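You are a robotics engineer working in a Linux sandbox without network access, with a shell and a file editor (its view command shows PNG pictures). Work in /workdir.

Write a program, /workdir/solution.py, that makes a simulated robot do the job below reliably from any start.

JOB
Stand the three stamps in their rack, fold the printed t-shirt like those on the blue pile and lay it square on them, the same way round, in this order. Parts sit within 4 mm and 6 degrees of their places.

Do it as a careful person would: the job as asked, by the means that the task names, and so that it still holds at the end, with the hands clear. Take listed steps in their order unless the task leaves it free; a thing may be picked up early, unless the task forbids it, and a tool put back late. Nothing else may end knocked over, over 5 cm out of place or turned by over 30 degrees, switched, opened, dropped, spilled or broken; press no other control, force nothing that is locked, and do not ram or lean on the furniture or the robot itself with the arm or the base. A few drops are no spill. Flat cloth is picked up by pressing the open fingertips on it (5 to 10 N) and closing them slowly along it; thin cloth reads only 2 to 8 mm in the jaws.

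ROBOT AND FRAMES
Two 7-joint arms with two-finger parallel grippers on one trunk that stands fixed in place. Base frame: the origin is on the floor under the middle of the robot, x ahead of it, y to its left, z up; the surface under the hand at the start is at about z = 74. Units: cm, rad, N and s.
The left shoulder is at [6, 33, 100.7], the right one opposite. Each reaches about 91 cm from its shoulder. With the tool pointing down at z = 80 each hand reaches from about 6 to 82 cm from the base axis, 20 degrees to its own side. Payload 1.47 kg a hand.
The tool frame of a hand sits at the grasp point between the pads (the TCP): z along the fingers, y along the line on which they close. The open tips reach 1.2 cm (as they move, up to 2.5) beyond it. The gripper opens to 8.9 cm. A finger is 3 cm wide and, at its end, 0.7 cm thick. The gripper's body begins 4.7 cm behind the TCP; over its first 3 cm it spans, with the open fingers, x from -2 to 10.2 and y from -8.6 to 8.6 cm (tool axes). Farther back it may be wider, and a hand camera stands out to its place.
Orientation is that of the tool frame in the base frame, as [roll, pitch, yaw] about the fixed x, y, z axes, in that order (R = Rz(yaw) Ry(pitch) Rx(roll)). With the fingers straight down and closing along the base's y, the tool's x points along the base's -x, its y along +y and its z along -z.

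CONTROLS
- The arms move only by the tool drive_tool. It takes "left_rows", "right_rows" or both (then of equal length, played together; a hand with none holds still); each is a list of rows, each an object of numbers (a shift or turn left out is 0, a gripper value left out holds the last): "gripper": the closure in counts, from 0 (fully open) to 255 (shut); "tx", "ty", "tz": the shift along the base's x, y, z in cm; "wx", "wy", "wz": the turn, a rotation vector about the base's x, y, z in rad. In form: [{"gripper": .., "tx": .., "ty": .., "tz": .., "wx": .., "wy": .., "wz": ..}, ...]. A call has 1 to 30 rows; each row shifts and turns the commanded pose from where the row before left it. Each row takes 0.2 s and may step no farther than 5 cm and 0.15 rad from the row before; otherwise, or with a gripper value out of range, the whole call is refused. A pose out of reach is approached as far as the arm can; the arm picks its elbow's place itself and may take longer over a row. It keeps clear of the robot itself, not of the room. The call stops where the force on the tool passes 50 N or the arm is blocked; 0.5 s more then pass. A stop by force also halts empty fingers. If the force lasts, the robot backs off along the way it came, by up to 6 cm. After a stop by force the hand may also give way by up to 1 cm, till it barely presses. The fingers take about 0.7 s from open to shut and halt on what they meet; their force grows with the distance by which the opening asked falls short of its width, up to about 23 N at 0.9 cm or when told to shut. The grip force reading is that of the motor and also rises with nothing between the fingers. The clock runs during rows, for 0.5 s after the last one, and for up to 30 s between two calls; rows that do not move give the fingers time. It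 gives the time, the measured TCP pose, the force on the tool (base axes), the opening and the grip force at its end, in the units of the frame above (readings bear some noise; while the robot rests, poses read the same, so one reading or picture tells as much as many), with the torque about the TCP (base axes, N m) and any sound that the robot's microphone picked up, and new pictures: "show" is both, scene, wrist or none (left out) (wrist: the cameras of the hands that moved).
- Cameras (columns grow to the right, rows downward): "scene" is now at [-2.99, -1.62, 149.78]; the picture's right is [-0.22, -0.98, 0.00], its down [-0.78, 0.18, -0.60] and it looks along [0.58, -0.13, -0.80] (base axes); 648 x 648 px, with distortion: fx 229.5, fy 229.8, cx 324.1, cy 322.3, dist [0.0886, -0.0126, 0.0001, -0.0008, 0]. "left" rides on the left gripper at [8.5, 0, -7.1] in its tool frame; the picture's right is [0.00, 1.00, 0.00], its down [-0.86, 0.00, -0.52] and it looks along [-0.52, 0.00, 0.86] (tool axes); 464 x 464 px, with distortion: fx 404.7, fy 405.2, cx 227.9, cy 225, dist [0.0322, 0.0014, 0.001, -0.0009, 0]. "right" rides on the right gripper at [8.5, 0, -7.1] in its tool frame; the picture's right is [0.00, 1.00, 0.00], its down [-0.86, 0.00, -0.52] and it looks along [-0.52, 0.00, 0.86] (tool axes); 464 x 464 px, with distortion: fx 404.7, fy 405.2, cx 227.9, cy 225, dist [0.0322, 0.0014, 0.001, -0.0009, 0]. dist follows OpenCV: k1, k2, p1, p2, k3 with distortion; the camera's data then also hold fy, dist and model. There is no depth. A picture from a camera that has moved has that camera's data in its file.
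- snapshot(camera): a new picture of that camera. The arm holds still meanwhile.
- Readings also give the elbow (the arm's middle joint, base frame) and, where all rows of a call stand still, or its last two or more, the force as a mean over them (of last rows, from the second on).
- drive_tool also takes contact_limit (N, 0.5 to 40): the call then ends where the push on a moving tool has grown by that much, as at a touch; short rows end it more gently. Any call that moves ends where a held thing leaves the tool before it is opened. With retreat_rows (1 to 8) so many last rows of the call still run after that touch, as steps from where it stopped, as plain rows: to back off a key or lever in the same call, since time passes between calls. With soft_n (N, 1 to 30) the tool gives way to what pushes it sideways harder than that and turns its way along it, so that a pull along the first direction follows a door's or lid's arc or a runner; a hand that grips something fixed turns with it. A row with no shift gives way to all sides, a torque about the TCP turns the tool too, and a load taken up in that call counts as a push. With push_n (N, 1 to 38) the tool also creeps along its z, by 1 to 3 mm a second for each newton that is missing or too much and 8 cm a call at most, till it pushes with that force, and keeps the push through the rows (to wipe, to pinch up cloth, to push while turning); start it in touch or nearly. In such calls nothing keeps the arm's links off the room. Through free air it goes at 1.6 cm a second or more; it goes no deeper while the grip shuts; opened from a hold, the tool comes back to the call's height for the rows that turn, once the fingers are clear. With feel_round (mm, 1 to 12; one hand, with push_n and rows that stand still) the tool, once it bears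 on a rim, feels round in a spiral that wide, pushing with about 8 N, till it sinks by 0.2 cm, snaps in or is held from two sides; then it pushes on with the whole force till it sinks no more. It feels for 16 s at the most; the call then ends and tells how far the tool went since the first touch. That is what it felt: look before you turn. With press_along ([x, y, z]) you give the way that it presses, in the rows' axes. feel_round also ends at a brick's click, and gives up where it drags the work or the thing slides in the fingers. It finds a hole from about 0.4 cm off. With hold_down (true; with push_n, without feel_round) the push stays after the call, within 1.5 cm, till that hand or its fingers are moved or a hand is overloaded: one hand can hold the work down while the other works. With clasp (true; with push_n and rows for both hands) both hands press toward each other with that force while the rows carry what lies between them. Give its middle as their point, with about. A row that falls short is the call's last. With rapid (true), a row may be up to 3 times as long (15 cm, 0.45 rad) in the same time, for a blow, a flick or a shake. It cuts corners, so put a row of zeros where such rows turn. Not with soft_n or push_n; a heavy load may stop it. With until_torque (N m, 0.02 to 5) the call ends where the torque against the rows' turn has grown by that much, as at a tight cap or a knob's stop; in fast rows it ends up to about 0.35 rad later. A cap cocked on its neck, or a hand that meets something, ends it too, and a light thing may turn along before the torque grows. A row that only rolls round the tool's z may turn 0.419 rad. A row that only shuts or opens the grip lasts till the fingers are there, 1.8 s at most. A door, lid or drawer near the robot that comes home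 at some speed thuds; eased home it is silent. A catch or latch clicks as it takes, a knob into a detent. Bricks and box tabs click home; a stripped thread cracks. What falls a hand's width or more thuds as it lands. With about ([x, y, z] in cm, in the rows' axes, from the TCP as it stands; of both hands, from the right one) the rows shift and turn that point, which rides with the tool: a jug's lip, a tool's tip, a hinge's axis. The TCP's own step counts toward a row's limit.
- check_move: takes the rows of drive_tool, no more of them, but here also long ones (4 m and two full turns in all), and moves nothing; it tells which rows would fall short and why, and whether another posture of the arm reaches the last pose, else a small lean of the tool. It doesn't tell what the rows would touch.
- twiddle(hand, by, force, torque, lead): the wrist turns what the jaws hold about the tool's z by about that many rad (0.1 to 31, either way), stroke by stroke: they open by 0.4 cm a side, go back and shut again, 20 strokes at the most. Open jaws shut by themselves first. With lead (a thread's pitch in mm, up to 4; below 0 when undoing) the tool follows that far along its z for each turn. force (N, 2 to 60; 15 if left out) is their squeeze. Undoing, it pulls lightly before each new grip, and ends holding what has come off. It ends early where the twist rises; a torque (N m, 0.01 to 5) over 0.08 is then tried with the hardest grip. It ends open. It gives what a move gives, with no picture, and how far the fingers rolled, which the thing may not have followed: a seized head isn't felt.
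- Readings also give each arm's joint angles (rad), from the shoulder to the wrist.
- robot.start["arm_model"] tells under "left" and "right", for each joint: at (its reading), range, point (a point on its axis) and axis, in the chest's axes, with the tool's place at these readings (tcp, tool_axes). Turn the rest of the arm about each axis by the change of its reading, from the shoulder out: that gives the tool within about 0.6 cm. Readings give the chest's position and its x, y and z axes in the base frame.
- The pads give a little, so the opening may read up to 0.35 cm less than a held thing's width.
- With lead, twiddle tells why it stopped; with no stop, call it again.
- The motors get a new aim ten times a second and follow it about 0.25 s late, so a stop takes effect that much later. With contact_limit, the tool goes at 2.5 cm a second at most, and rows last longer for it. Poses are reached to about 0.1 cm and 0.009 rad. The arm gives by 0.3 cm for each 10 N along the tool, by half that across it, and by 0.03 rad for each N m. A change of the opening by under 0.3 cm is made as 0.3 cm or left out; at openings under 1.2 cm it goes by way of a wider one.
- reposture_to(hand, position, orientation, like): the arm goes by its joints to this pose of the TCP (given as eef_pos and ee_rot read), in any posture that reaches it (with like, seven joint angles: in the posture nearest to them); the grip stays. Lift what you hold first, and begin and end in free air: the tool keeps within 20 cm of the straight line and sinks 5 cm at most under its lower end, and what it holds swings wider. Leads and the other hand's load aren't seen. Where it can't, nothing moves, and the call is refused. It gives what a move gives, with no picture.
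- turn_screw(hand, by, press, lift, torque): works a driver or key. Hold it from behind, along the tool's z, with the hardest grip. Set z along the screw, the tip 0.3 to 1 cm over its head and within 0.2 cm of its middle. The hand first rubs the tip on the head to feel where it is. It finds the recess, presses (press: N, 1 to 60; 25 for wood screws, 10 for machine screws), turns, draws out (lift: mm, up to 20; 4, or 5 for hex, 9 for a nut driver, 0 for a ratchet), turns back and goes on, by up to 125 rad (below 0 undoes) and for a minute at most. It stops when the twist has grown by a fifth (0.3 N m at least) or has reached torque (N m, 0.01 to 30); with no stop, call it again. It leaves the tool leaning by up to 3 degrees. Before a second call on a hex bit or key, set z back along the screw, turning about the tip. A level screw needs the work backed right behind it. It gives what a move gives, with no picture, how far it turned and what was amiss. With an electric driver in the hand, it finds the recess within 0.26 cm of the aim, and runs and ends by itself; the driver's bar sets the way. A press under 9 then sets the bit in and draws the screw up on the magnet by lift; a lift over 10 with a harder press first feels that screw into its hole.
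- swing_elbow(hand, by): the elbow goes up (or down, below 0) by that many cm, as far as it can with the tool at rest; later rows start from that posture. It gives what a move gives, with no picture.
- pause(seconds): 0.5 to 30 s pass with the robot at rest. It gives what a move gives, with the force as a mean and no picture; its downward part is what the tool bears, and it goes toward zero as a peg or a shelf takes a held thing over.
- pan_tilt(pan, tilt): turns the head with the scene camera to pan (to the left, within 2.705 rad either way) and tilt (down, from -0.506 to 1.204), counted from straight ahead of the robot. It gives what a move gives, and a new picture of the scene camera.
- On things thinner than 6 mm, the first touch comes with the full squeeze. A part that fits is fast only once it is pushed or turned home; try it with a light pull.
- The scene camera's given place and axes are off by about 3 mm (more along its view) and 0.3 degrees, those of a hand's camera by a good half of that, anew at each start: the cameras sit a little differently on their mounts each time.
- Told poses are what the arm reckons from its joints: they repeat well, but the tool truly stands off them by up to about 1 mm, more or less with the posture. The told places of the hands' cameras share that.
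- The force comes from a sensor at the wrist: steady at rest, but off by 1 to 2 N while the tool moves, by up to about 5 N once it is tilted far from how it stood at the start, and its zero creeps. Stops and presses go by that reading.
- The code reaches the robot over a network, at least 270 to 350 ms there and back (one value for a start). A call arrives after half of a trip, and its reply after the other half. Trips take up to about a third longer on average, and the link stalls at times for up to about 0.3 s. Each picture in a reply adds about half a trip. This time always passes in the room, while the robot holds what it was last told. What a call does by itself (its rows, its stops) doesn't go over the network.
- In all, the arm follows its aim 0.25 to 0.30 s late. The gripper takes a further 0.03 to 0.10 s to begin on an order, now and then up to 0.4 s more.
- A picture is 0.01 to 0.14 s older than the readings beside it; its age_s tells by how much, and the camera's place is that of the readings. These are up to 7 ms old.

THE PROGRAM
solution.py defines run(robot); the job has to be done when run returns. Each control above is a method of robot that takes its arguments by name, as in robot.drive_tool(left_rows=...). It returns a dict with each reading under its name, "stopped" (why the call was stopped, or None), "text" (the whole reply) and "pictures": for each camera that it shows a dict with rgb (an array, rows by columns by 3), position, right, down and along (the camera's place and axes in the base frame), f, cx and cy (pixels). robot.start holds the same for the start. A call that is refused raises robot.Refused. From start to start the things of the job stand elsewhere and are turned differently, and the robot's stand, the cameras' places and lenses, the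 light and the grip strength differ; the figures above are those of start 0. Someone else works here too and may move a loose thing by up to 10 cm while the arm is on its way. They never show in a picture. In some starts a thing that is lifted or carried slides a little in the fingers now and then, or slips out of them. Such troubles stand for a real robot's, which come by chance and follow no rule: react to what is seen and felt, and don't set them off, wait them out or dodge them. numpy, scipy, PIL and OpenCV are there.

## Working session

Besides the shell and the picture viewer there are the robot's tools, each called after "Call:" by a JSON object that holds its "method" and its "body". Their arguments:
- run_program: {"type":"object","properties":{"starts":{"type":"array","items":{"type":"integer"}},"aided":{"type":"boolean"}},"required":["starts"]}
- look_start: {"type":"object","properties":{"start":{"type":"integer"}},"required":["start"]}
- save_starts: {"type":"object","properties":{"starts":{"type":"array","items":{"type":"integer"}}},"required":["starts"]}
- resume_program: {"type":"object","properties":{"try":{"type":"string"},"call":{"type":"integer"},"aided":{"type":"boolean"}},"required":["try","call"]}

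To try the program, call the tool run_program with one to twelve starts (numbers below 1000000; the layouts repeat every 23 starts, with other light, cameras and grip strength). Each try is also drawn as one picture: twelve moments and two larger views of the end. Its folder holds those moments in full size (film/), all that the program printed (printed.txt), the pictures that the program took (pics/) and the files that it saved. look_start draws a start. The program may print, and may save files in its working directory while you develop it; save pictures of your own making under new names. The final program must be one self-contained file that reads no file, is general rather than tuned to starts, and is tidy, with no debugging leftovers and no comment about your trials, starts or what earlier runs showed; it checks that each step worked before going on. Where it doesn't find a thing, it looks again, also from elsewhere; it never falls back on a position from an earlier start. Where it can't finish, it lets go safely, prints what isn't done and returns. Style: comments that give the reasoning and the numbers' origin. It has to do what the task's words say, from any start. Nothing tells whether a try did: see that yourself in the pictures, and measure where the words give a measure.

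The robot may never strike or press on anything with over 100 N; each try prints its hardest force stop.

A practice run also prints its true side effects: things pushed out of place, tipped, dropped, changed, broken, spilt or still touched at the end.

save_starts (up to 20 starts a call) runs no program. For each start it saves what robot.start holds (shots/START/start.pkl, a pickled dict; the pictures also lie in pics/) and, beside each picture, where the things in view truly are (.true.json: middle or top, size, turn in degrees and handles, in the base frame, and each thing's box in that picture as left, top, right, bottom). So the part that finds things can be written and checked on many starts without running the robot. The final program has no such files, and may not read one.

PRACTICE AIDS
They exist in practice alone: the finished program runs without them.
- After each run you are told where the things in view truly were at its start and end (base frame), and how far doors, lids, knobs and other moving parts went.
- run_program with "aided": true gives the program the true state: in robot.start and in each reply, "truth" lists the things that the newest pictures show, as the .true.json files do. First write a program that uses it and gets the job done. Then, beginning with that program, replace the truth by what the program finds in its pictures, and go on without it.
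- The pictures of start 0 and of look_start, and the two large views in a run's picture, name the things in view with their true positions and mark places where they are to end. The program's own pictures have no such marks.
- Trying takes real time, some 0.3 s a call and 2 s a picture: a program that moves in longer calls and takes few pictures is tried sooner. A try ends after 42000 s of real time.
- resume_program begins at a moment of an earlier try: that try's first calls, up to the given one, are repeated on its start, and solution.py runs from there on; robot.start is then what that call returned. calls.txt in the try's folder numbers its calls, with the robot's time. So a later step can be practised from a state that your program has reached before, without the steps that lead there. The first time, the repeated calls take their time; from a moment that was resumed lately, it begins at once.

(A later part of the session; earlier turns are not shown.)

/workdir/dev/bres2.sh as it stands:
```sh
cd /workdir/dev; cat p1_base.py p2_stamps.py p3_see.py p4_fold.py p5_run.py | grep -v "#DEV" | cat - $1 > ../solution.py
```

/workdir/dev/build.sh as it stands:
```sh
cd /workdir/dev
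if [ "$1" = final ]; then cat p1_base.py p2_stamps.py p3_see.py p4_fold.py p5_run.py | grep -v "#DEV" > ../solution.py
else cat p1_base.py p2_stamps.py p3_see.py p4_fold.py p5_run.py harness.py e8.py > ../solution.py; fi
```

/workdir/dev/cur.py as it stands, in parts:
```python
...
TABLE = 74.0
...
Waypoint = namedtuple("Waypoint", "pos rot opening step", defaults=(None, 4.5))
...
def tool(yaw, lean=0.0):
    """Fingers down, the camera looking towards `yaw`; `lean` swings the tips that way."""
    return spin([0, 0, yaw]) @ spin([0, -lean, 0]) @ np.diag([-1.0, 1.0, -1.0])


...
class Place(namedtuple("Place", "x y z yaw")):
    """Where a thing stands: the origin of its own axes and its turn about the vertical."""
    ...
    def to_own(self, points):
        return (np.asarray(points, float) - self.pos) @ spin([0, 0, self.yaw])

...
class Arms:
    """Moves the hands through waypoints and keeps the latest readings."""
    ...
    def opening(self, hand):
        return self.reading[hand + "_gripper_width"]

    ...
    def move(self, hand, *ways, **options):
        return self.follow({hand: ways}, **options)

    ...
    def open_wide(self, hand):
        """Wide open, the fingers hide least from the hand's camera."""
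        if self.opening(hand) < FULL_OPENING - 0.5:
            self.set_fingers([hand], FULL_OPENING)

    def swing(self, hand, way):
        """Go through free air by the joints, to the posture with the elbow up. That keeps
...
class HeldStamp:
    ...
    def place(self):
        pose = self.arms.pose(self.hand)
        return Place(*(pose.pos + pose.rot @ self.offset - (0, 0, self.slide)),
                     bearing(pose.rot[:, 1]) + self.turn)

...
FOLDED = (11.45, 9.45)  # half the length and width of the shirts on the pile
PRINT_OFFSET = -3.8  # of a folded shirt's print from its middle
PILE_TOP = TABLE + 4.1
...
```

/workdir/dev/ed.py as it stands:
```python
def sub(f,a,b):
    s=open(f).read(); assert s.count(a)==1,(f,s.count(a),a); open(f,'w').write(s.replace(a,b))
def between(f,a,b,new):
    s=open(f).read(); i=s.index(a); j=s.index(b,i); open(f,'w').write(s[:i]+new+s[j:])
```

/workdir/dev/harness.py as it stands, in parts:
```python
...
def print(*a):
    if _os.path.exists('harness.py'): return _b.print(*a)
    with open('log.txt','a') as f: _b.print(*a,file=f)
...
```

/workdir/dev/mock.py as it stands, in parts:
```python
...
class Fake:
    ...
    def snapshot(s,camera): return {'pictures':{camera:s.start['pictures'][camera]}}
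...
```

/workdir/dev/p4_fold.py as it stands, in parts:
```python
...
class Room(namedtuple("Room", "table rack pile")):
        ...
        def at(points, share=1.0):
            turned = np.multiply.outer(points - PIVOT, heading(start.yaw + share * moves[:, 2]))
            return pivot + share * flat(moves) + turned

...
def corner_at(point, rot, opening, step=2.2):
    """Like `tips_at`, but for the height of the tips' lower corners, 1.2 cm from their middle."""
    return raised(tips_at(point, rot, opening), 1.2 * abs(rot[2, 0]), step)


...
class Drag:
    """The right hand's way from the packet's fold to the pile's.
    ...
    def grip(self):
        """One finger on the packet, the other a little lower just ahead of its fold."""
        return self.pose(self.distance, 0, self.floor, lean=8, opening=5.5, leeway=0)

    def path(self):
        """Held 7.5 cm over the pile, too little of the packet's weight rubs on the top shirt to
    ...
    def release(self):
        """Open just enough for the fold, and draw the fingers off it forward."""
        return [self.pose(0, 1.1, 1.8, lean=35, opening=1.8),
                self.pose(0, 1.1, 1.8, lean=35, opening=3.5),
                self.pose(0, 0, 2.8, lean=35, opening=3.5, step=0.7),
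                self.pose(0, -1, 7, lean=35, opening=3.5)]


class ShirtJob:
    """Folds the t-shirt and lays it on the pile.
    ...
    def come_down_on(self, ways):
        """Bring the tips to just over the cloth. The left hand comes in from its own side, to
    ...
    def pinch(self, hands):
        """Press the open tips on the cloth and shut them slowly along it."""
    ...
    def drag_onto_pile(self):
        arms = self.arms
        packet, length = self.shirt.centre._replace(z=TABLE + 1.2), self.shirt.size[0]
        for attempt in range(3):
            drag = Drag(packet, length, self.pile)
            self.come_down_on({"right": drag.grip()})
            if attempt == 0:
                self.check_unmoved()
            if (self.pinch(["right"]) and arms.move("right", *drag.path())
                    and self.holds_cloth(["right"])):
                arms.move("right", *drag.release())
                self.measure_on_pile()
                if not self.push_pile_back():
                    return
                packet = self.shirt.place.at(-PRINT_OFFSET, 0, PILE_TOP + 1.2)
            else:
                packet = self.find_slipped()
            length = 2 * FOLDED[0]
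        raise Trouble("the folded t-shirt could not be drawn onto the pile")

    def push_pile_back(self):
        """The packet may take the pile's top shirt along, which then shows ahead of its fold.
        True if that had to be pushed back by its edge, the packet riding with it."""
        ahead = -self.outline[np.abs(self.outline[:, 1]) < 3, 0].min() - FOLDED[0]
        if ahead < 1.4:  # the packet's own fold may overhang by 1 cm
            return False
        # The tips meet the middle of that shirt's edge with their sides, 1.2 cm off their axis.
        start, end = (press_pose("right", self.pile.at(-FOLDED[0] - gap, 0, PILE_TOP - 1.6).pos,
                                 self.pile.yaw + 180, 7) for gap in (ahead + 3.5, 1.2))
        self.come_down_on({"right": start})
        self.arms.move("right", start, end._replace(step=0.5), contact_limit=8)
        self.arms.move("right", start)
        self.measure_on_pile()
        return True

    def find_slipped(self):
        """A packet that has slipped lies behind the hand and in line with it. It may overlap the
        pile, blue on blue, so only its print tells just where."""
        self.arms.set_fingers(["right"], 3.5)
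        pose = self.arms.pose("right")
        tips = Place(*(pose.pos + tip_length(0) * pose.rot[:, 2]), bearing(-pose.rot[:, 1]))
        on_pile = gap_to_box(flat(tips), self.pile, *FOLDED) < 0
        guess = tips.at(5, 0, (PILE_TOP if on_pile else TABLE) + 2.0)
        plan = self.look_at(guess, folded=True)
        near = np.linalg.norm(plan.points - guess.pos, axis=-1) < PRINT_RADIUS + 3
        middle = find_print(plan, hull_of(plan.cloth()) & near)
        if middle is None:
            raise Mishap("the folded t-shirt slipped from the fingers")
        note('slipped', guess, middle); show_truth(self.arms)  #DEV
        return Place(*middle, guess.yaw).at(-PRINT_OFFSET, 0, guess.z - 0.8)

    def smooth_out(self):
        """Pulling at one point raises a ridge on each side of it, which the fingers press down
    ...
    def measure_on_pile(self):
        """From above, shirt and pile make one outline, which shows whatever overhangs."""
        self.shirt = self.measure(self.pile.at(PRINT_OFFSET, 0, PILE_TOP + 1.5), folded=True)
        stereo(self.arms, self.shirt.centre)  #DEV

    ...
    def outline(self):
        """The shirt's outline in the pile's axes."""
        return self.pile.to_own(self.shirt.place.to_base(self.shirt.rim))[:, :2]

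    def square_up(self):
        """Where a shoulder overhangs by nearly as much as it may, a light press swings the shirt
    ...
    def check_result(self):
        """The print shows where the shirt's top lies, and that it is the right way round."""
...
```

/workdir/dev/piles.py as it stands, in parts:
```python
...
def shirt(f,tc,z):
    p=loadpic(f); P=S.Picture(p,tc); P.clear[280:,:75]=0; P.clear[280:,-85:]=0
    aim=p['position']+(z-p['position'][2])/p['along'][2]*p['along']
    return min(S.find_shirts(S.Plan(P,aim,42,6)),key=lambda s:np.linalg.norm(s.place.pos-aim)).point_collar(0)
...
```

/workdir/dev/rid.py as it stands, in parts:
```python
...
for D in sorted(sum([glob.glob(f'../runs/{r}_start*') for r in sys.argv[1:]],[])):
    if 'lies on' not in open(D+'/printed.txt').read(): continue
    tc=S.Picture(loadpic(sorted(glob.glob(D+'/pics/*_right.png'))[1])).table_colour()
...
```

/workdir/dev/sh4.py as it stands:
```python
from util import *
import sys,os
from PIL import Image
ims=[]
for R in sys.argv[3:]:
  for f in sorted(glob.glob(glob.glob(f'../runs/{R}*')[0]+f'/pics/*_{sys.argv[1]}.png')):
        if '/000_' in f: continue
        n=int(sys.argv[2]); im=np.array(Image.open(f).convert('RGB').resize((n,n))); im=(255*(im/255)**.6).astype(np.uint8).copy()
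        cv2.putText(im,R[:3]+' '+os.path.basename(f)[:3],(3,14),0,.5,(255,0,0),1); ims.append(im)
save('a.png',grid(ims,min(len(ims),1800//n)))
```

View /workdir/dev/a.png

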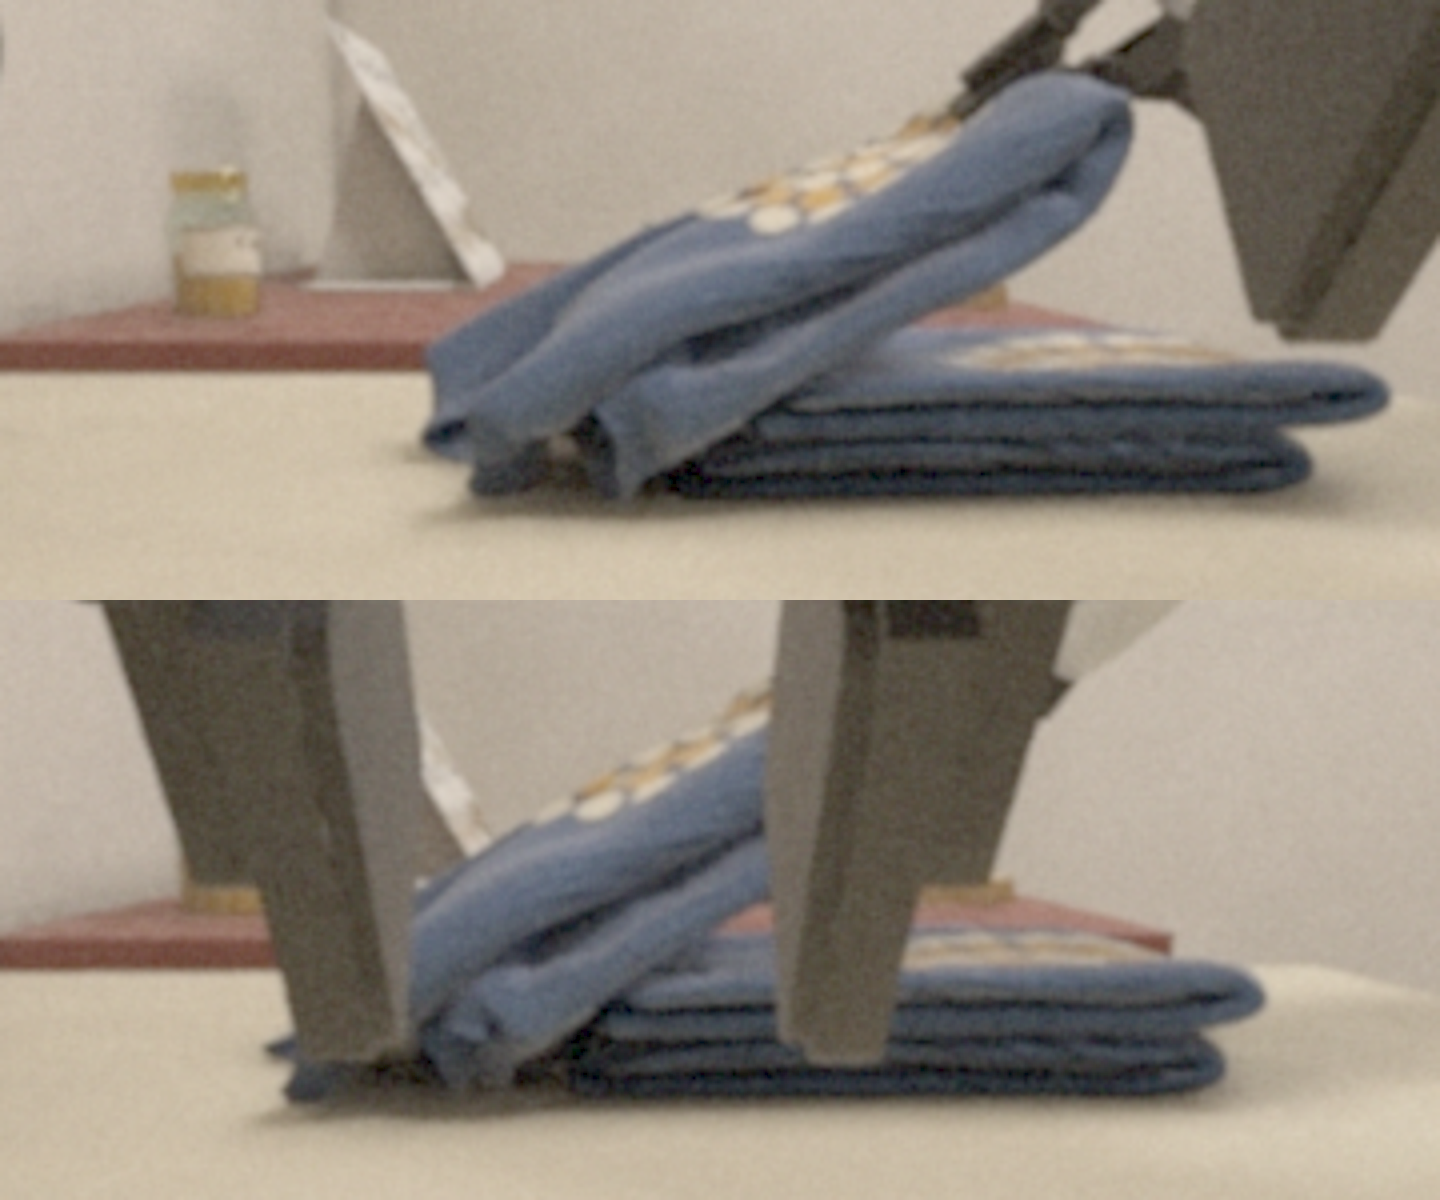

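```bash
cd /workdir/dev && cp p4_fold.py p4_v081.py && grep -n "def drag_onto_pile" -A42 p4_fold.py | grep DEV; python - <<'E'
from ed import *
sub('p4_fold.py','''                if not self.push_pile_back():
                    return
                packet = self.shirt.place.at(-PRINT_OFFSET, 0, PILE_TOP + 1.2)
''','''                self.push_pile_back()
                packet = self.shirt.place.at(-PRINT_OFFSET, 0, PILE_TOP + 1.2)
                if self.pile.to_own(packet.pos)[0] < 1:  # a drag is no more exact than that
                    return
''')
between('p4_fold.py','    def push_pile_back','    def find_slipped','''    def push_pile_back(self):
        """The packet may take one or both shirts of the pile along, which then show ahead of its
        fold. They are pushed back by their edges, the packet riding with them."""
        ahead = -self.outline[np.abs(self.outline[:, 1]) < 3, 0].min() - FOLDED[0]
        if ahead < 1.4:  # the packet's own fold may overhang by 1 cm
            return
        # The fingers reach down to the lower shirt's middle and push with their sides, 1.2 cm off
        # their axis. Their lean keeps the hand's body 2 cm over the packet.
        start, end = (corner_at(self.pile.at(-FOLDED[0] - gap, 0, TABLE + 0.9).pos,
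                                tool(self.pile.yaw + 180, -10), 7) for gap in (ahead + 3.5, 1.0))
        self.come_down_on({"right": start})
        self.arms.move("right", start, end._replace(step=0.5), contact_limit=8)
        self.arms.move("right", start)
        self.measure_on_pile()

''')
E
cat > r229d.py <<'E'


def run(robot):
    arms=Arms(robot); job=ShirtJob(arms,None,None); job.pile=Place(61.1,-58.44,78.1,1.25); job.check_unmoved=lambda:None
    park=arms.park; arms.park=lambda h: None
    arms.open_wide('left'); arms.swing('left',Waypoint(np.array([58,-10,84.]),tool(-90,45)))
    m=job.measure_on_pile
    def mm():
        m(); print(np.round(job.pile.to_own(job.shirt.place.pos)[:2],1),job.outline.min(0).round(1),job.outline.max(0).round(1),[(t['centre'],t.get('yaw')) for t in robot.snapshot(camera='left').get('truth',[]) if 'shirt' in t['name']])
    job.measure_on_pile=mm
    mm(); job.push_pile_back()
    class Sh: centre=job.shirt.place.at(-PRINT_OFFSET,0,PILE_TOP+1.2); size=(2*FOLDED[0],)
    drag=Drag(Sh.centre,2*FOLDED[0],job.pile)
    job.come_down_on({'right':drag.grip()}); print(job.pinch(['right']),arms.opening('right'),arms.move('right',*drag.path()),arms.opening('right'))
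    arms.move('right',*drag.release()); mm(); job.push_pile_back()
    job.smooth_out(); job.square_up(); job.check_result()
E
sh bres2.sh r229d.py
```

```text
(no output)
```

Call:
{"method": "resume_program", "body": {"try": "081_start229", "call": 146, "aided": true}}

```text
start 229: the program ran to its end; ended at 541 s after 49 calls; force stops 0; side effects: none; picture: runs/086_start229/film.png
truly, at the start (base frame, cm): stamp rack middle [62.8, 26.8, 75.0], turned -74.0 degrees; carved stamp middle [60.0, 6.9, 76.3], turned 127.0 degrees; carved stamp middle [51.1, 5.1, 76.3], turned -57.0 degrees; carved stamp middle [41.7, 3.8, 76.3], turned 88.0 degrees; printed t-shirt middle [60.1, -20.0, 74.2], its own corners (two of the hem, then the upper outer ends) [[37.0, -3.3, 74.2], [37.0, -36.6, 74.2], [71.6, -45.2, 74.3], [71.6, 5.2, 74.3]], the middle of its top edge [80.4, -20.0, 74.2], 100% lying open
truly, at the end (base frame, cm): stamp rack middle [62.4, 26.8, 75.0], turned -74.0 degrees; carved stamp middle [68.4, 28.6, 77.3], turned 106.0 degrees; carved stamp middle [62.5, 26.9, 77.3], turned -74.0 degrees; carved stamp middle [56.5, 25.1, 77.3], turned 106.0 degrees; printed t-shirt middle [60.7, -58.8, 79.4], its own corners (two of the hem, then the upper outer ends) [[66.2, -56.6, 79.7], [69.5, -60.7, 79.2], [65.5, -55.3, 80.0], [63.9, -64.0, 79.4]], the middle of its top edge [71.5, -59.7, 78.3], 26% lying open; folded blue t-shirt middle [61.2, -60.4, 77.1], turned -86.0 degrees; folded blue t-shirt middle [62.0, -60.2, 75.0], turned -87.0 degrees
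[-5.   0.5] [-15.6  -9.8] [10.6 10.3] [([60.1, -57.6, 79.4], None), ([56.0, -59.7, 77.1], -81.0), ([58.6, -59.4, 75.0], -84.0)]
[ 0.7 -0.3] [-10.4 -10.1] [15.7  9. ] [([65.6, -58.6, 79.4], None), ([61.3, -60.4, 77.1], -86.0), ([62.0, -60.2, 75.0], -87.0)]
True 0.68 True 0.48
[-4.8  0.3] [-10.6 -10.1] [11.2  9.1] [([60.6, -58.6, 79.5], None), ([61.2, -60.4, 77.1], -86.0), ([62.0, -60.2, 75.0], -87.0)]
[-4.4 -0.4] [-10.6 -10.1] [11.6  9.1] [([60.7, -58.8, 79.4], None), ([61.2, -60.4, 77.1], -86.0), ([62.0, -60.2, 75.0], -87.0)]
The t-shirt lies on the pile, with its edges up to 0.7 cm and its size 0.3 cm beyond the pile's, and its print 0.7 cm off theirs.
```

```bash
cd /workdir/dev && python sh4.py right 360 086
```

```text
(no output)
```

View /workdir/dev/a.png

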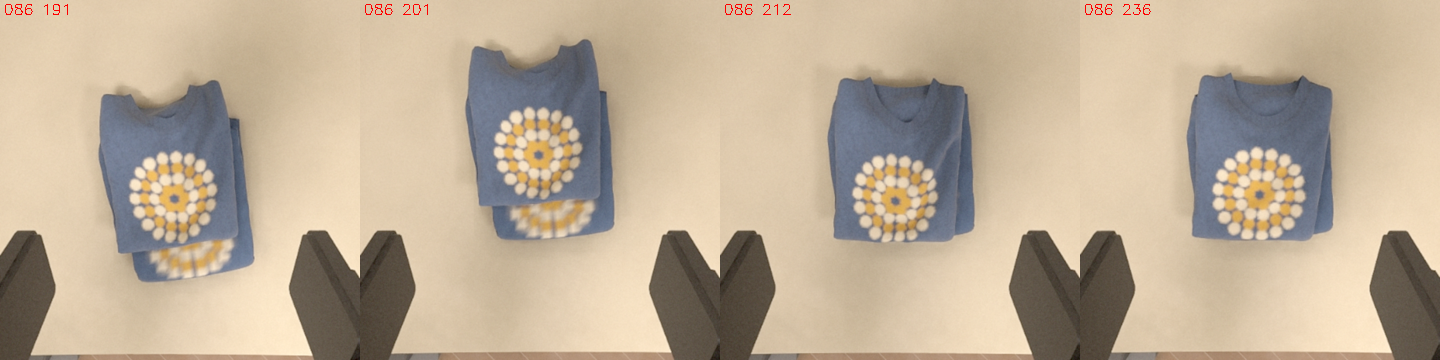

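```bash
cd /workdir/dev && python - <<'E'
from ed import *
sub('p4_fold.py','''        self.arms.move("right", start)
        self.measure_on_pile()

''','''        self.arms.move("right", start)
        self.measure_on_pile()
        if ahead > 3:  # then both front corners show, and tell how far it has gone sideways
            front = self.outline[self.outline[:, 0] < ahead - FOLDED[0], 1]
            self.pile = self.pile.at(0, (front.min(initial=0) + front.max(initial=0)) / 2, PILE_TOP)

''')
E
sh bres2.sh r229d.py
```

```text
(no output)
```

Call:
{"method": "resume_program", "body": {"try": "081_start229", "call": 146, "aided": true}}

```text
start 229: the program ran to its end; ended at 541 s after 49 calls; force stops 0; side effects: none; picture: runs/087_start229/film.png
truly, at the start (base frame, cm): stamp rack middle [62.8, 26.8, 75.0], turned -74.0 degrees; carved stamp middle [60.0, 6.9, 76.3], turned 127.0 degrees; carved stamp middle [51.1, 5.1, 76.3], turned -57.0 degrees; carved stamp middle [41.7, 3.8, 76.3], turned 88.0 degrees; printed t-shirt middle [60.1, -20.0, 74.2], its own corners (two of the hem, then the upper outer ends) [[37.0, -3.3, 74.2], [37.0, -36.6, 74.2], [71.6, -45.2, 74.3], [71.6, 5.2, 74.3]], the middle of its top edge [80.4, -20.0, 74.2], 100% lying open
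truly, at the end (base frame, cm): stamp rack middle [62.4, 26.8, 75.0], turned -74.0 degrees; carved stamp middle [68.4, 28.6, 77.3], turned 106.0 degrees; carved stamp middle [62.5, 26.9, 77.3], turned -74.0 degrees; carved stamp middle [56.5, 25.1, 77.3], turned 106.0 degrees; printed t-shirt middle [60.7, -59.9, 79.4], its own corners (two of the hem, then the upper outer ends) [[66.0, -57.4, 79.8], [69.5, -61.2, 79.2], [65.2, -56.2, 80.1], [64.4, -64.8, 79.4]], the middle of its top edge [71.4, -59.6, 78.4], 26% lying open; folded blue t-shirt middle [61.1, -60.5, 77.1], turned -86.0 degrees; folded blue t-shirt middle [61.9, -60.2, 75.0], turned -87.0 degrees
[-5.   0.5] [-15.6  -9.8] [10.8 10.3] [([60.1, -57.6, 79.4], None), ([56.0, -59.7, 77.1], -81.0), ([58.6, -59.4, 75.0], -84.0)]
[ 0.7 -0.4] [-10.4 -10.1] [15.6  9. ] [([65.5, -58.6, 79.4], None), ([61.2, -60.5, 77.1], -86.0), ([61.9, -60.2, 75.0], -87.0)]
True 0.65 True 0.44
[-4.9  0.7] [-10.7  -8.1] [11.  10.4] [([60.6, -59.9, 79.5], None), ([61.1, -60.5, 77.1], -86.0), ([61.9, -60.2, 75.0], -87.0)]
[-4.6  0.4] [-10.6  -8.2] [11.5 10.4] [([60.7, -59.9, 79.4], None), ([61.1, -60.5, 77.1], -86.0), ([61.9, -60.2, 75.0], -87.0)]
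The t-shirt lies on the pile, with its edges up to 1.0 cm and its size -0.3 cm beyond the pile's, and its print 0.9 cm off theirs.
```

```bash
cd /workdir/dev && python sh4.py right 440 087
```

```text
(no output)
```

View /workdir/dev/a.png

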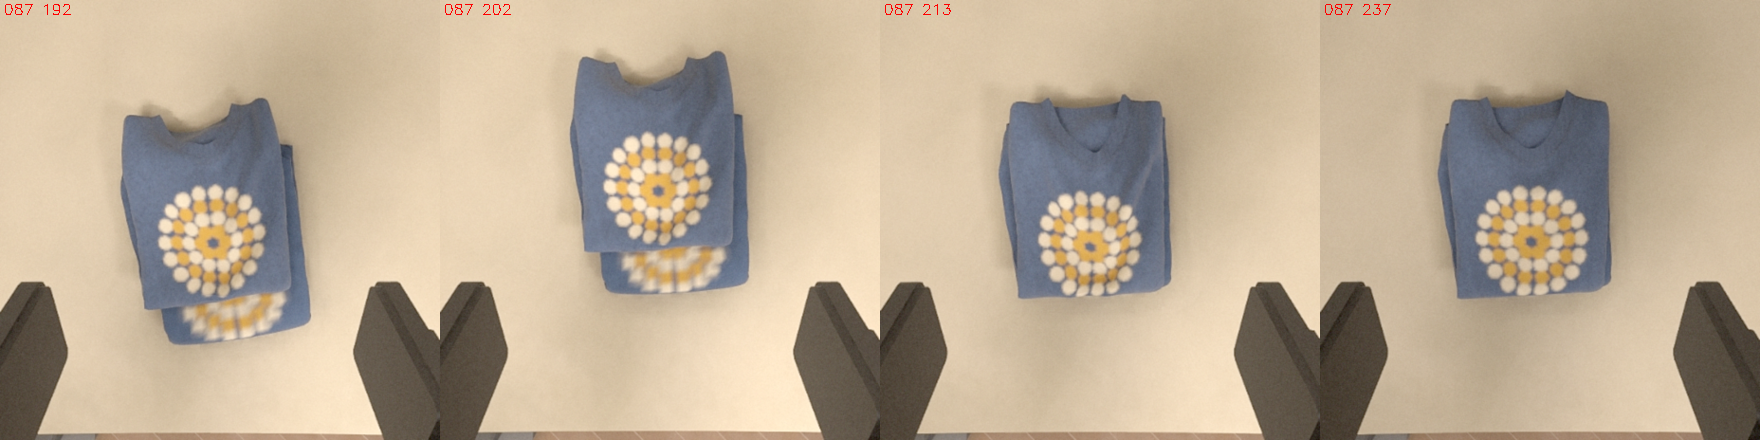

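```bash
cd /workdir/dev && sh build.sh final && cp ../solution.py cur.py && cp ../solution.py solution_v088.py && awk 'length>100' ../solution.py | wc -l; python rid.py 066 067 070 071 078 079 081 | python -c "
import sys,re
v=[(float(re.search(r'print \[\s*(\S+)',l).group(1)),l[:3]) for l in sys.stdin]; v.sort(); print(len(v),v[:3],v[-5:])"
```

```text
0
82 [(-1.7, '020'), (-1.6, '169'), (-1.5, '177')] [(0.2, '196'), (0.2, '218'), (0.3, '183'), (0.3, '195'), (0.5, '187')]
```

Call:
{"method": "run_program", "body": {"starts": [230,231,232,233,234,235,236,237,238,239,241,252]}}

```text
start 230: the program ran to its end; ended at 461 s after 165 calls; force stops 0; side effects: none; picture: runs/088_start230/film.png
truly, at the start (base frame, cm): stamp rack middle [57.5, 13.5, 75.0], turned 180.0 degrees; carved stamp middle [41.9, 6.9, 76.3], turned 143.0 degrees; carved stamp middle [48.8, 26.9, 76.3], turned -168.0 degrees; carved stamp middle [47.8, 16.4, 76.3], turned 112.0 degrees; printed t-shirt middle [60.1, -20.0, 74.2], its own corners (two of the hem, then the upper outer ends) [[37.0, -3.3, 74.2], [37.0, -36.6, 74.2], [71.6, -45.2, 74.3], [71.6, 5.2, 74.3]], the middle of its top edge [80.4, -20.0, 74.2], 100% lying open
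truly, at the end (base frame, cm): stamp rack middle [56.8, 14.0, 75.0], turned -179.0 degrees; carved stamp middle [57.0, 7.7, 77.3], turned -178.0 degrees; carved stamp middle [56.8, 20.1, 77.3], turned -180.0 degrees; carved stamp middle [56.9, 13.9, 77.3], turned -180.0 degrees; printed t-shirt middle [53.1, -59.5, 79.2], its own corners (two of the hem, then the upper outer ends) [[61.5, -56.9, 79.1], [61.3, -64.0, 79.0], [59.4, -60.3, 78.8], [58.7, -63.2, 79.5]], the middle of its top edge [64.9, -58.7, 78.3], 29% lying open; folded blue t-shirt middle [54.7, -59.0, 77.1], turned -92.0 degrees
The three stamps stand in their rack.
The t-shirt lies on the pile, with its edges up to 1.4 cm and its size 2.1 cm beyond the pile's, and its print 1.2 cm off theirs.

start 231: the program ran to its end; ended at 465 s after 164 calls; force stops 0; side effects: none; picture: runs/088_start231/film.png
truly, at the start (base frame, cm): stamp rack middle [43.0, 39.3, 75.0], turned 146.0 degrees; carved stamp middle [45.3, 7.9, 76.3], turned -146.0 degrees; carved stamp middle [48.5, 17.3, 76.3], turned -104.0 degrees; carved stamp middle [62.3, 16.2, 76.3], turned -65.0 degrees; printed t-shirt middle [55.1, -15.0, 74.2], its own corners (two of the hem, then the upper outer ends) [[32.0, 1.7, 74.2], [32.0, -31.6, 74.2], [66.6, -40.2, 74.3], [66.6, 10.2, 74.3]], the middle of its top edge [75.4, -15.0, 74.2], 100% lying open
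truly, at the end (base frame, cm): stamp rack middle [42.6, 39.4, 75.0], turned 146.0 degrees; carved stamp middle [39.2, 34.2, 77.3], turned -33.0 degrees; carved stamp middle [46.2, 44.4, 77.3], turned -35.0 degrees; carved stamp middle [42.7, 39.4, 77.3], turned -34.0 degrees; printed t-shirt middle [50.5, -52.7, 79.2], its own corners (two of the hem, then the upper outer ends) [[59.6, -48.5, 79.1], [59.5, -56.2, 79.0], [56.2, -50.2, 78.6], [53.8, -56.9, 79.4]], the middle of its top edge [61.7, -52.6, 78.3], 27% lying open; folded blue t-shirt middle [52.0, -52.9, 77.1], turned -94.0 degrees; folded blue t-shirt middle [53.0, -54.1, 75.0], turned -96.0 degrees
The three stamps stand in their rack.
The t-shirt lies on the pile, with its edges up to 0.7 cm and its size 0.3 cm beyond the pile's, and its print 1.6 cm off theirs.

start 232: the program ran to its end; ended at 513 s after 186 calls; force stops 0; side effects: none; picture: runs/088_start232/film.png
truly, at the start (base frame, cm): stamp rack middle [73.5, 23.8, 75.0], turned -161.0 degrees; carved stamp middle [58.0, 36.3, 76.3], turned -142.0 degrees; carved stamp middle [43.6, 17.3, 76.3], turned -40.0 degrees; carved stamp middle [63.2, 20.9, 76.3], turned 4.0 degrees; printed t-shirt middle [65.1, -15.0, 74.2], its own corners (two of the hem, then the upper outer ends) [[42.0, 1.7, 74.2], [42.0, -31.6, 74.2], [76.6, -40.2, 74.3], [76.6, 10.2, 74.3]], the middle of its top edge [85.4, -15.0, 74.2], 100% lying open
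truly, at the end (base frame, cm): stamp rack middle [73.0, 24.3, 75.0], turned -160.0 degrees; carved stamp middle [71.0, 30.2, 77.3], turned -161.0 degrees; carved stamp middle [75.2, 18.5, 77.3], turned 20.0 degrees; carved stamp middle [73.1, 24.3, 77.3], turned 20.0 degrees; printed t-shirt middle [54.8, -48.5, 79.3], its own corners (two of the hem, then the upper outer ends) [[61.0, -45.3, 78.8], [62.5, -54.2, 79.1], [60.7, -46.8, 78.7], [57.8, -54.4, 79.6]], the middle of its top edge [66.3, -49.3, 78.3], 27% lying open; folded blue t-shirt middle [56.2, -48.6, 77.1], turned -95.0 degrees
The three stamps stand in their rack.
The t-shirt lies on the pile, with its edges up to 0.3 cm and its size 0.1 cm beyond the pile's, and its print 1.0 cm off theirs.

start 233: the program ran to its end; ended at 493 s after 175 calls; force stops 0; side effects: none; picture: runs/088_start233/film.png
truly, at the start (base frame, cm): stamp rack middle [66.5, 21.9, 75.0], turned -172.0 degrees; carved stamp middle [53.7, 10.3, 76.3], turned 59.0 degrees; carved stamp middle [51.5, 27.2, 76.3], turned 165.0 degrees; carved stamp middle [43.0, 14.1, 76.3], turned -87.0 degrees; printed t-shirt middle [65.1, -15.0, 74.2], its own corners (two of the hem, then the upper outer ends) [[42.0, 1.7, 74.2], [42.0, -31.6, 74.2], [76.6, -40.2, 74.3], [76.6, 10.2, 74.3]], the middle of its top edge [85.4, -15.0, 74.2], 100% lying open
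truly, at the end (base frame, cm): stamp rack middle [66.0, 22.2, 75.0], turned -172.0 degrees; carved stamp middle [66.9, 16.1, 77.3], turned 8.0 degrees; carved stamp middle [65.2, 28.3, 77.3], turned -173.0 degrees; carved stamp middle [66.1, 22.1, 77.3], turned 7.0 degrees; printed t-shirt middle [63.2, -53.6, 79.2], its own corners (two of the hem, then the upper outer ends) [[71.0, -51.2, 79.0], [71.1, -56.8, 79.0], [71.1, -52.0, 79.0], [68.1, -59.2, 79.7]], the middle of its top edge [74.6, -55.8, 78.2], 29% lying open
The three stamps stand in their rack.
The t-shirt lies on the pile, with its edges up to 1.8 cm and its size 1.8 cm beyond the pile's, and its print 0.0 cm off theirs.

start 234: the program ran to its end; ended at 495 s after 181 calls; force stops 0; side effects: none; picture: runs/088_start234/film.png
truly, at the start (base frame, cm): stamp rack middle [65.5, 29.1, 75.0], turned -174.0 degrees; carved stamp middle [44.8, 11.5, 76.3], turned 112.0 degrees; carved stamp middle [55.7, -0.6, 76.3], turned -89.0 degrees; carved stamp middle [48.2, 4.2, 76.3], turned -172.0 degrees; printed t-shirt middle [65.1, -25.0, 74.2], its own corners (two of the hem, then the upper outer ends) [[42.0, -8.3, 74.2], [42.0, -41.6, 74.2], [76.6, -50.2, 74.3], [76.6, 0.2, 74.3]], the middle of its top edge [85.4, -25.0, 74.2], 100% lying open
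truly, at the end (base frame, cm): stamp rack middle [65.1, 29.5, 75.0], turned -172.0 degrees; carved stamp middle [66.1, 23.3, 77.3], turned -172.0 degrees; carved stamp middle [65.2, 29.4, 77.3], turned 7.0 degrees; carved stamp middle [64.4, 35.6, 77.3], turned -173.0 degrees; printed t-shirt middle [57.1, -66.8, 79.2], its own corners (two of the hem, then the upper outer ends) [[62.4, -63.8, 78.6], [65.1, -68.0, 79.1], [62.7, -63.6, 78.8], [63.3, -70.2, 79.5]], the middle of its top edge [68.9, -63.6, 78.3], 30% lying open
The three stamps stand in their rack.
The t-shirt lies on the pile, with its edges up to 0.9 cm and its size 0.8 cm beyond the pile's, and its print 0.9 cm off theirs.

start 235: the program ran to its end; ended at 536 s after 195 calls; force stops 0; side effects: none; picture: runs/088_start235/film.png
truly, at the start (base frame, cm): stamp rack middle [73.0, 28.8, 75.0], turned 97.0 degrees; carved stamp middle [49.8, 31.0, 76.3], turned -42.0 degrees; carved stamp middle [47.8, 14.5, 76.3], turned -64.0 degrees; carved stamp middle [58.1, 35.7, 76.3], turned -4.0 degrees; printed t-shirt middle [65.1, -10.0, 74.2], its own corners (two of the hem, then the upper outer ends) [[42.0, 6.7, 74.2], [42.0, -26.6, 74.2], [76.6, -35.2, 74.3], [76.6, 15.2, 74.3]], the middle of its top edge [85.4, -10.0, 74.2], 100% lying open
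truly, at the end (base frame, cm): stamp rack middle [72.7, 29.1, 75.0], turned 97.0 degrees; carved stamp middle [72.8, 29.0, 77.3], turned -83.0 degrees; carved stamp middle [66.6, 28.3, 77.3], turned -83.0 degrees; carved stamp middle [78.9, 29.7, 77.3], turned -84.0 degrees; printed t-shirt middle [54.3, -43.6, 79.4], its own corners (two of the hem, then the upper outer ends) [[62.5, -43.4, 79.4], [58.8, -48.1, 79.7], [59.8, -40.3, 79.4], [56.7, -48.8, 79.6]], the middle of its top edge [65.2, -45.5, 78.3], 26% lying open; folded blue t-shirt middle [56.0, -43.9, 77.1], turned -99.0 degrees
The three stamps stand in their rack.
The t-shirt lies on the pile, with its edges up to 0.7 cm and its size -0.2 cm beyond the pile's, and its print 1.2 cm off theirs.

start 236: the program ran to its end; ended at 487 s after 174 calls; force stops 0; side effects: none; picture: runs/088_start236/film.png
truly, at the start (base frame, cm): stamp rack middle [71.0, 27.4, 75.0], turned -111.0 degrees; carved stamp middle [70.2, 15.3, 76.3], turned 98.0 degrees; carved stamp middle [57.0, 2.0, 76.3], turned -91.0 degrees; carved stamp middle [51.9, 19.0, 76.3], turned -20.0 degrees; printed t-shirt middle [65.1, -20.0, 74.2], its own corners (two of the hem, then the upper outer ends) [[42.0, -3.3, 74.2], [42.0, -36.6, 74.2], [76.6, -45.2, 74.3], [76.6, 5.2, 74.3]], the middle of its top edge [85.4, -20.0, 74.2], 100% lying open
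truly, at the end (base frame, cm): stamp rack middle [70.6, 27.2, 75.0], turned -111.0 degrees; carved stamp middle [76.5, 25.1, 77.3], turned 69.0 degrees; carved stamp middle [64.9, 29.4, 77.3], turned -112.0 degrees; carved stamp middle [70.7, 27.2, 77.3], turned 69.0 degrees; printed t-shirt middle [58.7, -58.3, 79.2], its own corners (two of the hem, then the upper outer ends) [[67.9, -56.0, 79.1], [67.7, -60.7, 79.2], [64.8, -56.9, 79.0], [61.8, -63.0, 79.4]], the middle of its top edge [69.5, -59.8, 78.3], 27% lying open
The three stamps stand in their rack.
The t-shirt lies on the pile, with its edges up to 0.3 cm and its size -0.1 cm beyond the pile's, and its print 1.2 cm off theirs.

start 237: the program ran to its end; ended at 449 s after 166 calls; force stops 0; side effects: none; picture: runs/088_start237/film.png
truly, at the start (base frame, cm): stamp rack middle [54.9, 11.7, 75.0], turned -85.0 degrees; carved stamp middle [38.0, 11.6, 76.3], turned -103.0 degrees; carved stamp middle [40.2, -4.3, 76.3], turned 2.0 degrees; carved stamp middle [51.1, -10.3, 76.3], turned -4.0 degrees; printed t-shirt middle [60.1, -30.0, 74.2], its own corners (two of the hem, then the upper outer ends) [[37.0, -13.3, 74.2], [37.0, -46.6, 74.2], [71.6, -55.2, 74.3], [71.6, -4.8, 74.3]], the middle of its top edge [80.4, -30.0, 74.2], 100% lying open
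truly, at the end (base frame, cm): stamp rack middle [54.7, 12.3, 75.0], turned -85.0 degrees; carved stamp middle [60.9, 12.7, 77.3], turned -86.0 degrees; carved stamp middle [54.8, 12.2, 77.3], turned 95.0 degrees; carved stamp middle [48.6, 11.7, 77.3], turned 96.0 degrees; printed t-shirt middle [53.1, -66.1, 79.3], its own corners (two of the hem, then the upper outer ends) [[61.4, -63.9, 79.3], [60.6, -70.2, 78.9], [59.5, -65.4, 79.4], [56.6, -71.5, 79.5]], the middle of its top edge [64.4, -68.6, 78.3], 28% lying open
The three stamps stand in their rack.
The t-shirt lies on the pile, with its edges up to 0.3 cm and its size 0.5 cm beyond the pile's, and its print 0.9 cm off theirs.

start 238: the program ran to its end; ended at 472 s after 170 calls; force stops 0; side effects: none; picture: runs/088_start238/film.png
truly, at the start (base frame, cm): stamp rack middle [45.6, 27.4, 75.0], turned -86.0 degrees; carved stamp middle [43.1, 6.3, 76.3], turned 58.0 degrees; carved stamp middle [40.4, 15.7, 76.3], turned -69.0 degrees; carved stamp middle [60.0, 15.8, 76.3], turned 151.0 degrees; printed t-shirt middle [55.1, -20.0, 74.2], its own corners (two of the hem, then the upper outer ends) [[32.0, -3.3, 74.2], [32.0, -36.6, 74.2], [66.6, -45.2, 74.3], [66.6, 5.2, 74.3]], the middle of its top edge [75.4, -20.0, 74.2], 100% lying open
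truly, at the end (base frame, cm): stamp rack middle [45.2, 27.6, 75.0], turned -86.0 degrees; carved stamp middle [45.3, 27.6, 77.3], turned 95.0 degrees; carved stamp middle [39.1, 27.1, 77.3], turned -85.0 degrees; carved stamp middle [51.4, 28.0, 77.3], turned 94.0 degrees; printed t-shirt middle [46.5, -55.3, 79.3], its own corners (two of the hem, then the upper outer ends) [[55.1, -50.7, 79.0], [55.6, -59.2, 79.0], [52.7, -52.2, 78.7], [50.7, -60.2, 79.5]], the middle of its top edge [57.9, -54.8, 78.3], 28% lying open; folded blue t-shirt middle [46.9, -54.8, 77.1], turned -91.0 degrees; folded blue t-shirt middle [47.9, -55.7, 75.0], turned -93.0 degrees
The three stamps stand in their rack.
The t-shirt lies on the pile, with its edges up to 0.4 cm and its size 0.4 cm beyond the pile's, and its print 0.7 cm off theirs.

start 239: the program ran to its end; ended at 639 s after 234 calls; force stops 0; side effects: none; picture: runs/088_start239/film.png
truly, at the start (base frame, cm): stamp rack middle [62.5, 24.0, 75.0], turned 95.0 degrees; carved stamp middle [47.7, 0.7, 76.3], turned -170.0 degrees; carved stamp middle [70.3, 9.9, 76.3], turned -106.0 degrees; carved stamp middle [46.3, 25.6, 76.3], turned -16.0 degrees; printed t-shirt middle [65.1, -20.0, 74.2], its own corners (two of the hem, then the upper outer ends) [[42.0, -3.3, 74.2], [42.0, -36.6, 74.2], [76.6, -45.2, 74.3], [76.6, 5.2, 74.3]], the middle of its top edge [85.4, -20.0, 74.2], 100% lying open
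truly, at the end (base frame, cm): stamp rack middle [62.1, 24.5, 75.0], turned 94.0 degrees; carved stamp middle [62.1, 24.4, 77.3], turned -85.0 degrees; carved stamp middle [55.9, 24.0, 77.3], turned 95.0 degrees; carved stamp middle [68.3, 24.9, 77.3], turned -86.0 degrees; printed t-shirt middle [52.2, -56.9, 79.5], its own corners (two of the hem, then the upper outer ends) [[54.4, -53.8, 79.6], [58.9, -56.9, 79.4], [56.6, -51.7, 79.5], [57.1, -60.6, 79.4]], the middle of its top edge [62.9, -53.0, 78.8], 27% lying open; folded blue t-shirt middle [54.4, -56.4, 77.1], turned -77.0 degrees
The three stamps stand in their rack.
The t-shirt lies on the pile, with its edges up to 1.7 cm and its size 1.2 cm beyond the pile's, and its print 1.3 cm off theirs.

start 241: the program ran to its end; ended at 585 s after 209 calls; force stops 0; side effects: none; picture: runs/088_start241/film.png
truly, at the start (base frame, cm): stamp rack middle [74.0, 19.0, 75.0], turned 53.0 degrees; carved stamp middle [49.0, -3.5, 76.3], turned -133.0 degrees; carved stamp middle [57.9, 0.8, 76.3], turned 102.0 degrees; carved stamp middle [68.4, -9.0, 76.3], turned 162.0 degrees; printed t-shirt middle [70.1, -30.0, 74.2], its own corners (two of the hem, then the upper outer ends) [[47.0, -13.3, 74.2], [47.0, -46.6, 74.2], [81.6, -55.2, 74.3], [81.6, -4.8, 74.3]], the middle of its top edge [90.4, -30.0, 74.2], 100% lying open
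truly, at the end (base frame, cm): stamp rack middle [73.4, 19.0, 75.0], turned 53.0 degrees; carved stamp middle [78.5, 15.3, 77.3], turned -126.0 degrees; carved stamp middle [73.5, 19.0, 77.3], turned 53.0 degrees; carved stamp middle [68.6, 22.8, 77.3], turned -127.0 degrees; printed t-shirt middle [70.2, -67.5, 79.2], its own corners (two of the hem, then the upper outer ends) [[76.7, -64.5, 79.4], [79.9, -69.8, 79.2], [76.5, -66.0, 78.9], [74.8, -72.1, 79.5]], the middle of its top edge [81.0, -67.5, 78.4], 27% lying open
The three stamps stand in their rack.
Not done: laying the folded t-shirt neatly on the pile, because the t-shirt ended with its edges up to 2.6 cm and its size 1.9 cm beyond the pile's, and its print 0.7 cm off theirs.

start 252: the program ran to its end; ended at 452 s after 165 calls; force stops 0; side effects: none; picture: runs/088_start252/film.png
truly, at the start (base frame, cm): stamp rack middle [62.8, 26.8, 75.0], turned -74.0 degrees; carved stamp middle [60.0, 6.9, 76.3], turned 127.0 degrees; carved stamp middle [51.1, 5.1, 76.3], turned -57.0 degrees; carved stamp middle [41.7, 3.8, 76.3], turned 88.0 degrees; printed t-shirt middle [60.1, -20.0, 74.2], its own corners (two of the hem, then the upper outer ends) [[37.0, -3.3, 74.2], [37.0, -36.6, 74.2], [71.6, -45.2, 74.3], [71.6, 5.2, 74.3]], the middle of its top edge [80.4, -20.0, 74.2], 100% lying open
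truly, at the end (base frame, cm): stamp rack middle [62.4, 27.0, 75.0], turned -74.0 degrees; carved stamp middle [68.4, 28.6, 77.3], turned 106.0 degrees; carved stamp middle [62.4, 27.0, 77.3], turned -73.0 degrees; carved stamp middle [56.5, 25.3, 77.3], turned 106.0 degrees; printed t-shirt middle [59.8, -59.4, 79.4], its own corners (two of the hem, then the upper outer ends) [[65.3, -56.8, 79.1], [66.6, -63.9, 79.3], [65.9, -55.0, 79.1], [62.9, -65.2, 79.8]], the middle of its top edge [71.7, -60.4, 78.3], 28% lying open
The three stamps stand in their rack.
The t-shirt lies on the pile, with its edges up to 1.3 cm and its size 0.5 cm beyond the pile's, and its print 1.0 cm off theirs.
```

```bash
cd /workdir/dev && cmp ../solution.py solution_v088.py && sed -i "s/if 'lies on' not in open(D+'\/printed.txt').read(): continue/if 'its edges' not in open(D+'\/printed.txt').read(): continue/" rid.py && python rid.py 088; for d in ../runs/088_*; do echo -n "$(basename $d | cut -c10-):$(ls $d/pics/*_left.png | wc -l) "; done
```

```text
230  | w11.8 ahead 0.5 0.6 print [-1. -0.] back 0.3  | w12.6 ahead 0.6 0.7 print [-1.1 -0.5] back 0.2
231  | w11.9 ahead 0.6 0.9 print [-1.6  0.3] back -0.4  | w12.6 ahead 0.7 0.9 print [-1.7 -0.1] back -0.4
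232  | w11.8 ahead 0.2 0.2 print [-0.9 -0.1] back -0.1  | w12.5 ahead 0.2 0.2 print [-0.9 -0.5] back -0.2
233  | w11.6 ahead -0.3 -0.3 print [-0.1  0.5] back 0.7  | w12.2 ahead -0.2 -0.2 print [-0.1  0.2] back 0.6
234  | w11.4 ahead 0.8 0.9 print [-0.5  0.1] back -0.1  | w12.4 ahead 0.9 1.0 print [-0.8 -0.4] back -0.3
235  | w11.9 ahead 0.7 0.7 print [-1.  -0.4] back -0.7  | w12.3 ahead 0.7 0.7 print [-1.1 -0.5] back -0.8
236  | w11.7 ahead -0.1 -0.1 print [-1. -0.] back -0.3  | w12.2 ahead 0.0 0.0 print [-1.2 -0.1] back -0.3
237  | w11.7 ahead 0.1 0.1 print [-0.6 -0.3] back 0.2  | w12.5 ahead 0.2 0.2 print [-0.6 -0.6] back 0.3
238  | w11.3 ahead -0.3 -0.3 print [-0.7  0. ] back 0.2  | w12.2 ahead -0.5 -0.5 print [-0.3 -0.8] back 0.6
239  | w12.1 ahead 1.1 1.6 print [-1.2  0. ] back -0.4  | w12.5 ahead 1.2 1.7 print [-1.2 -0.1] back -0.4
241  | w11.4 ahead -0.3 0.2 print [-0.7  1.3] back 1.1  | w12.2 ahead -0.4 0.0 print [-0.4  0.6] back 1.2
252  | w12.0 ahead 0.2 0.3 print [-0.6 -0.8] back 0.3  | w12.2 ahead 0.3 0.4 print [-0.5 -0.7] back 0.3
230:23 231:23 232:27 233:23 234:23 235:26 236:23 237:23 238:23 239:43 241:27 252:23 
```

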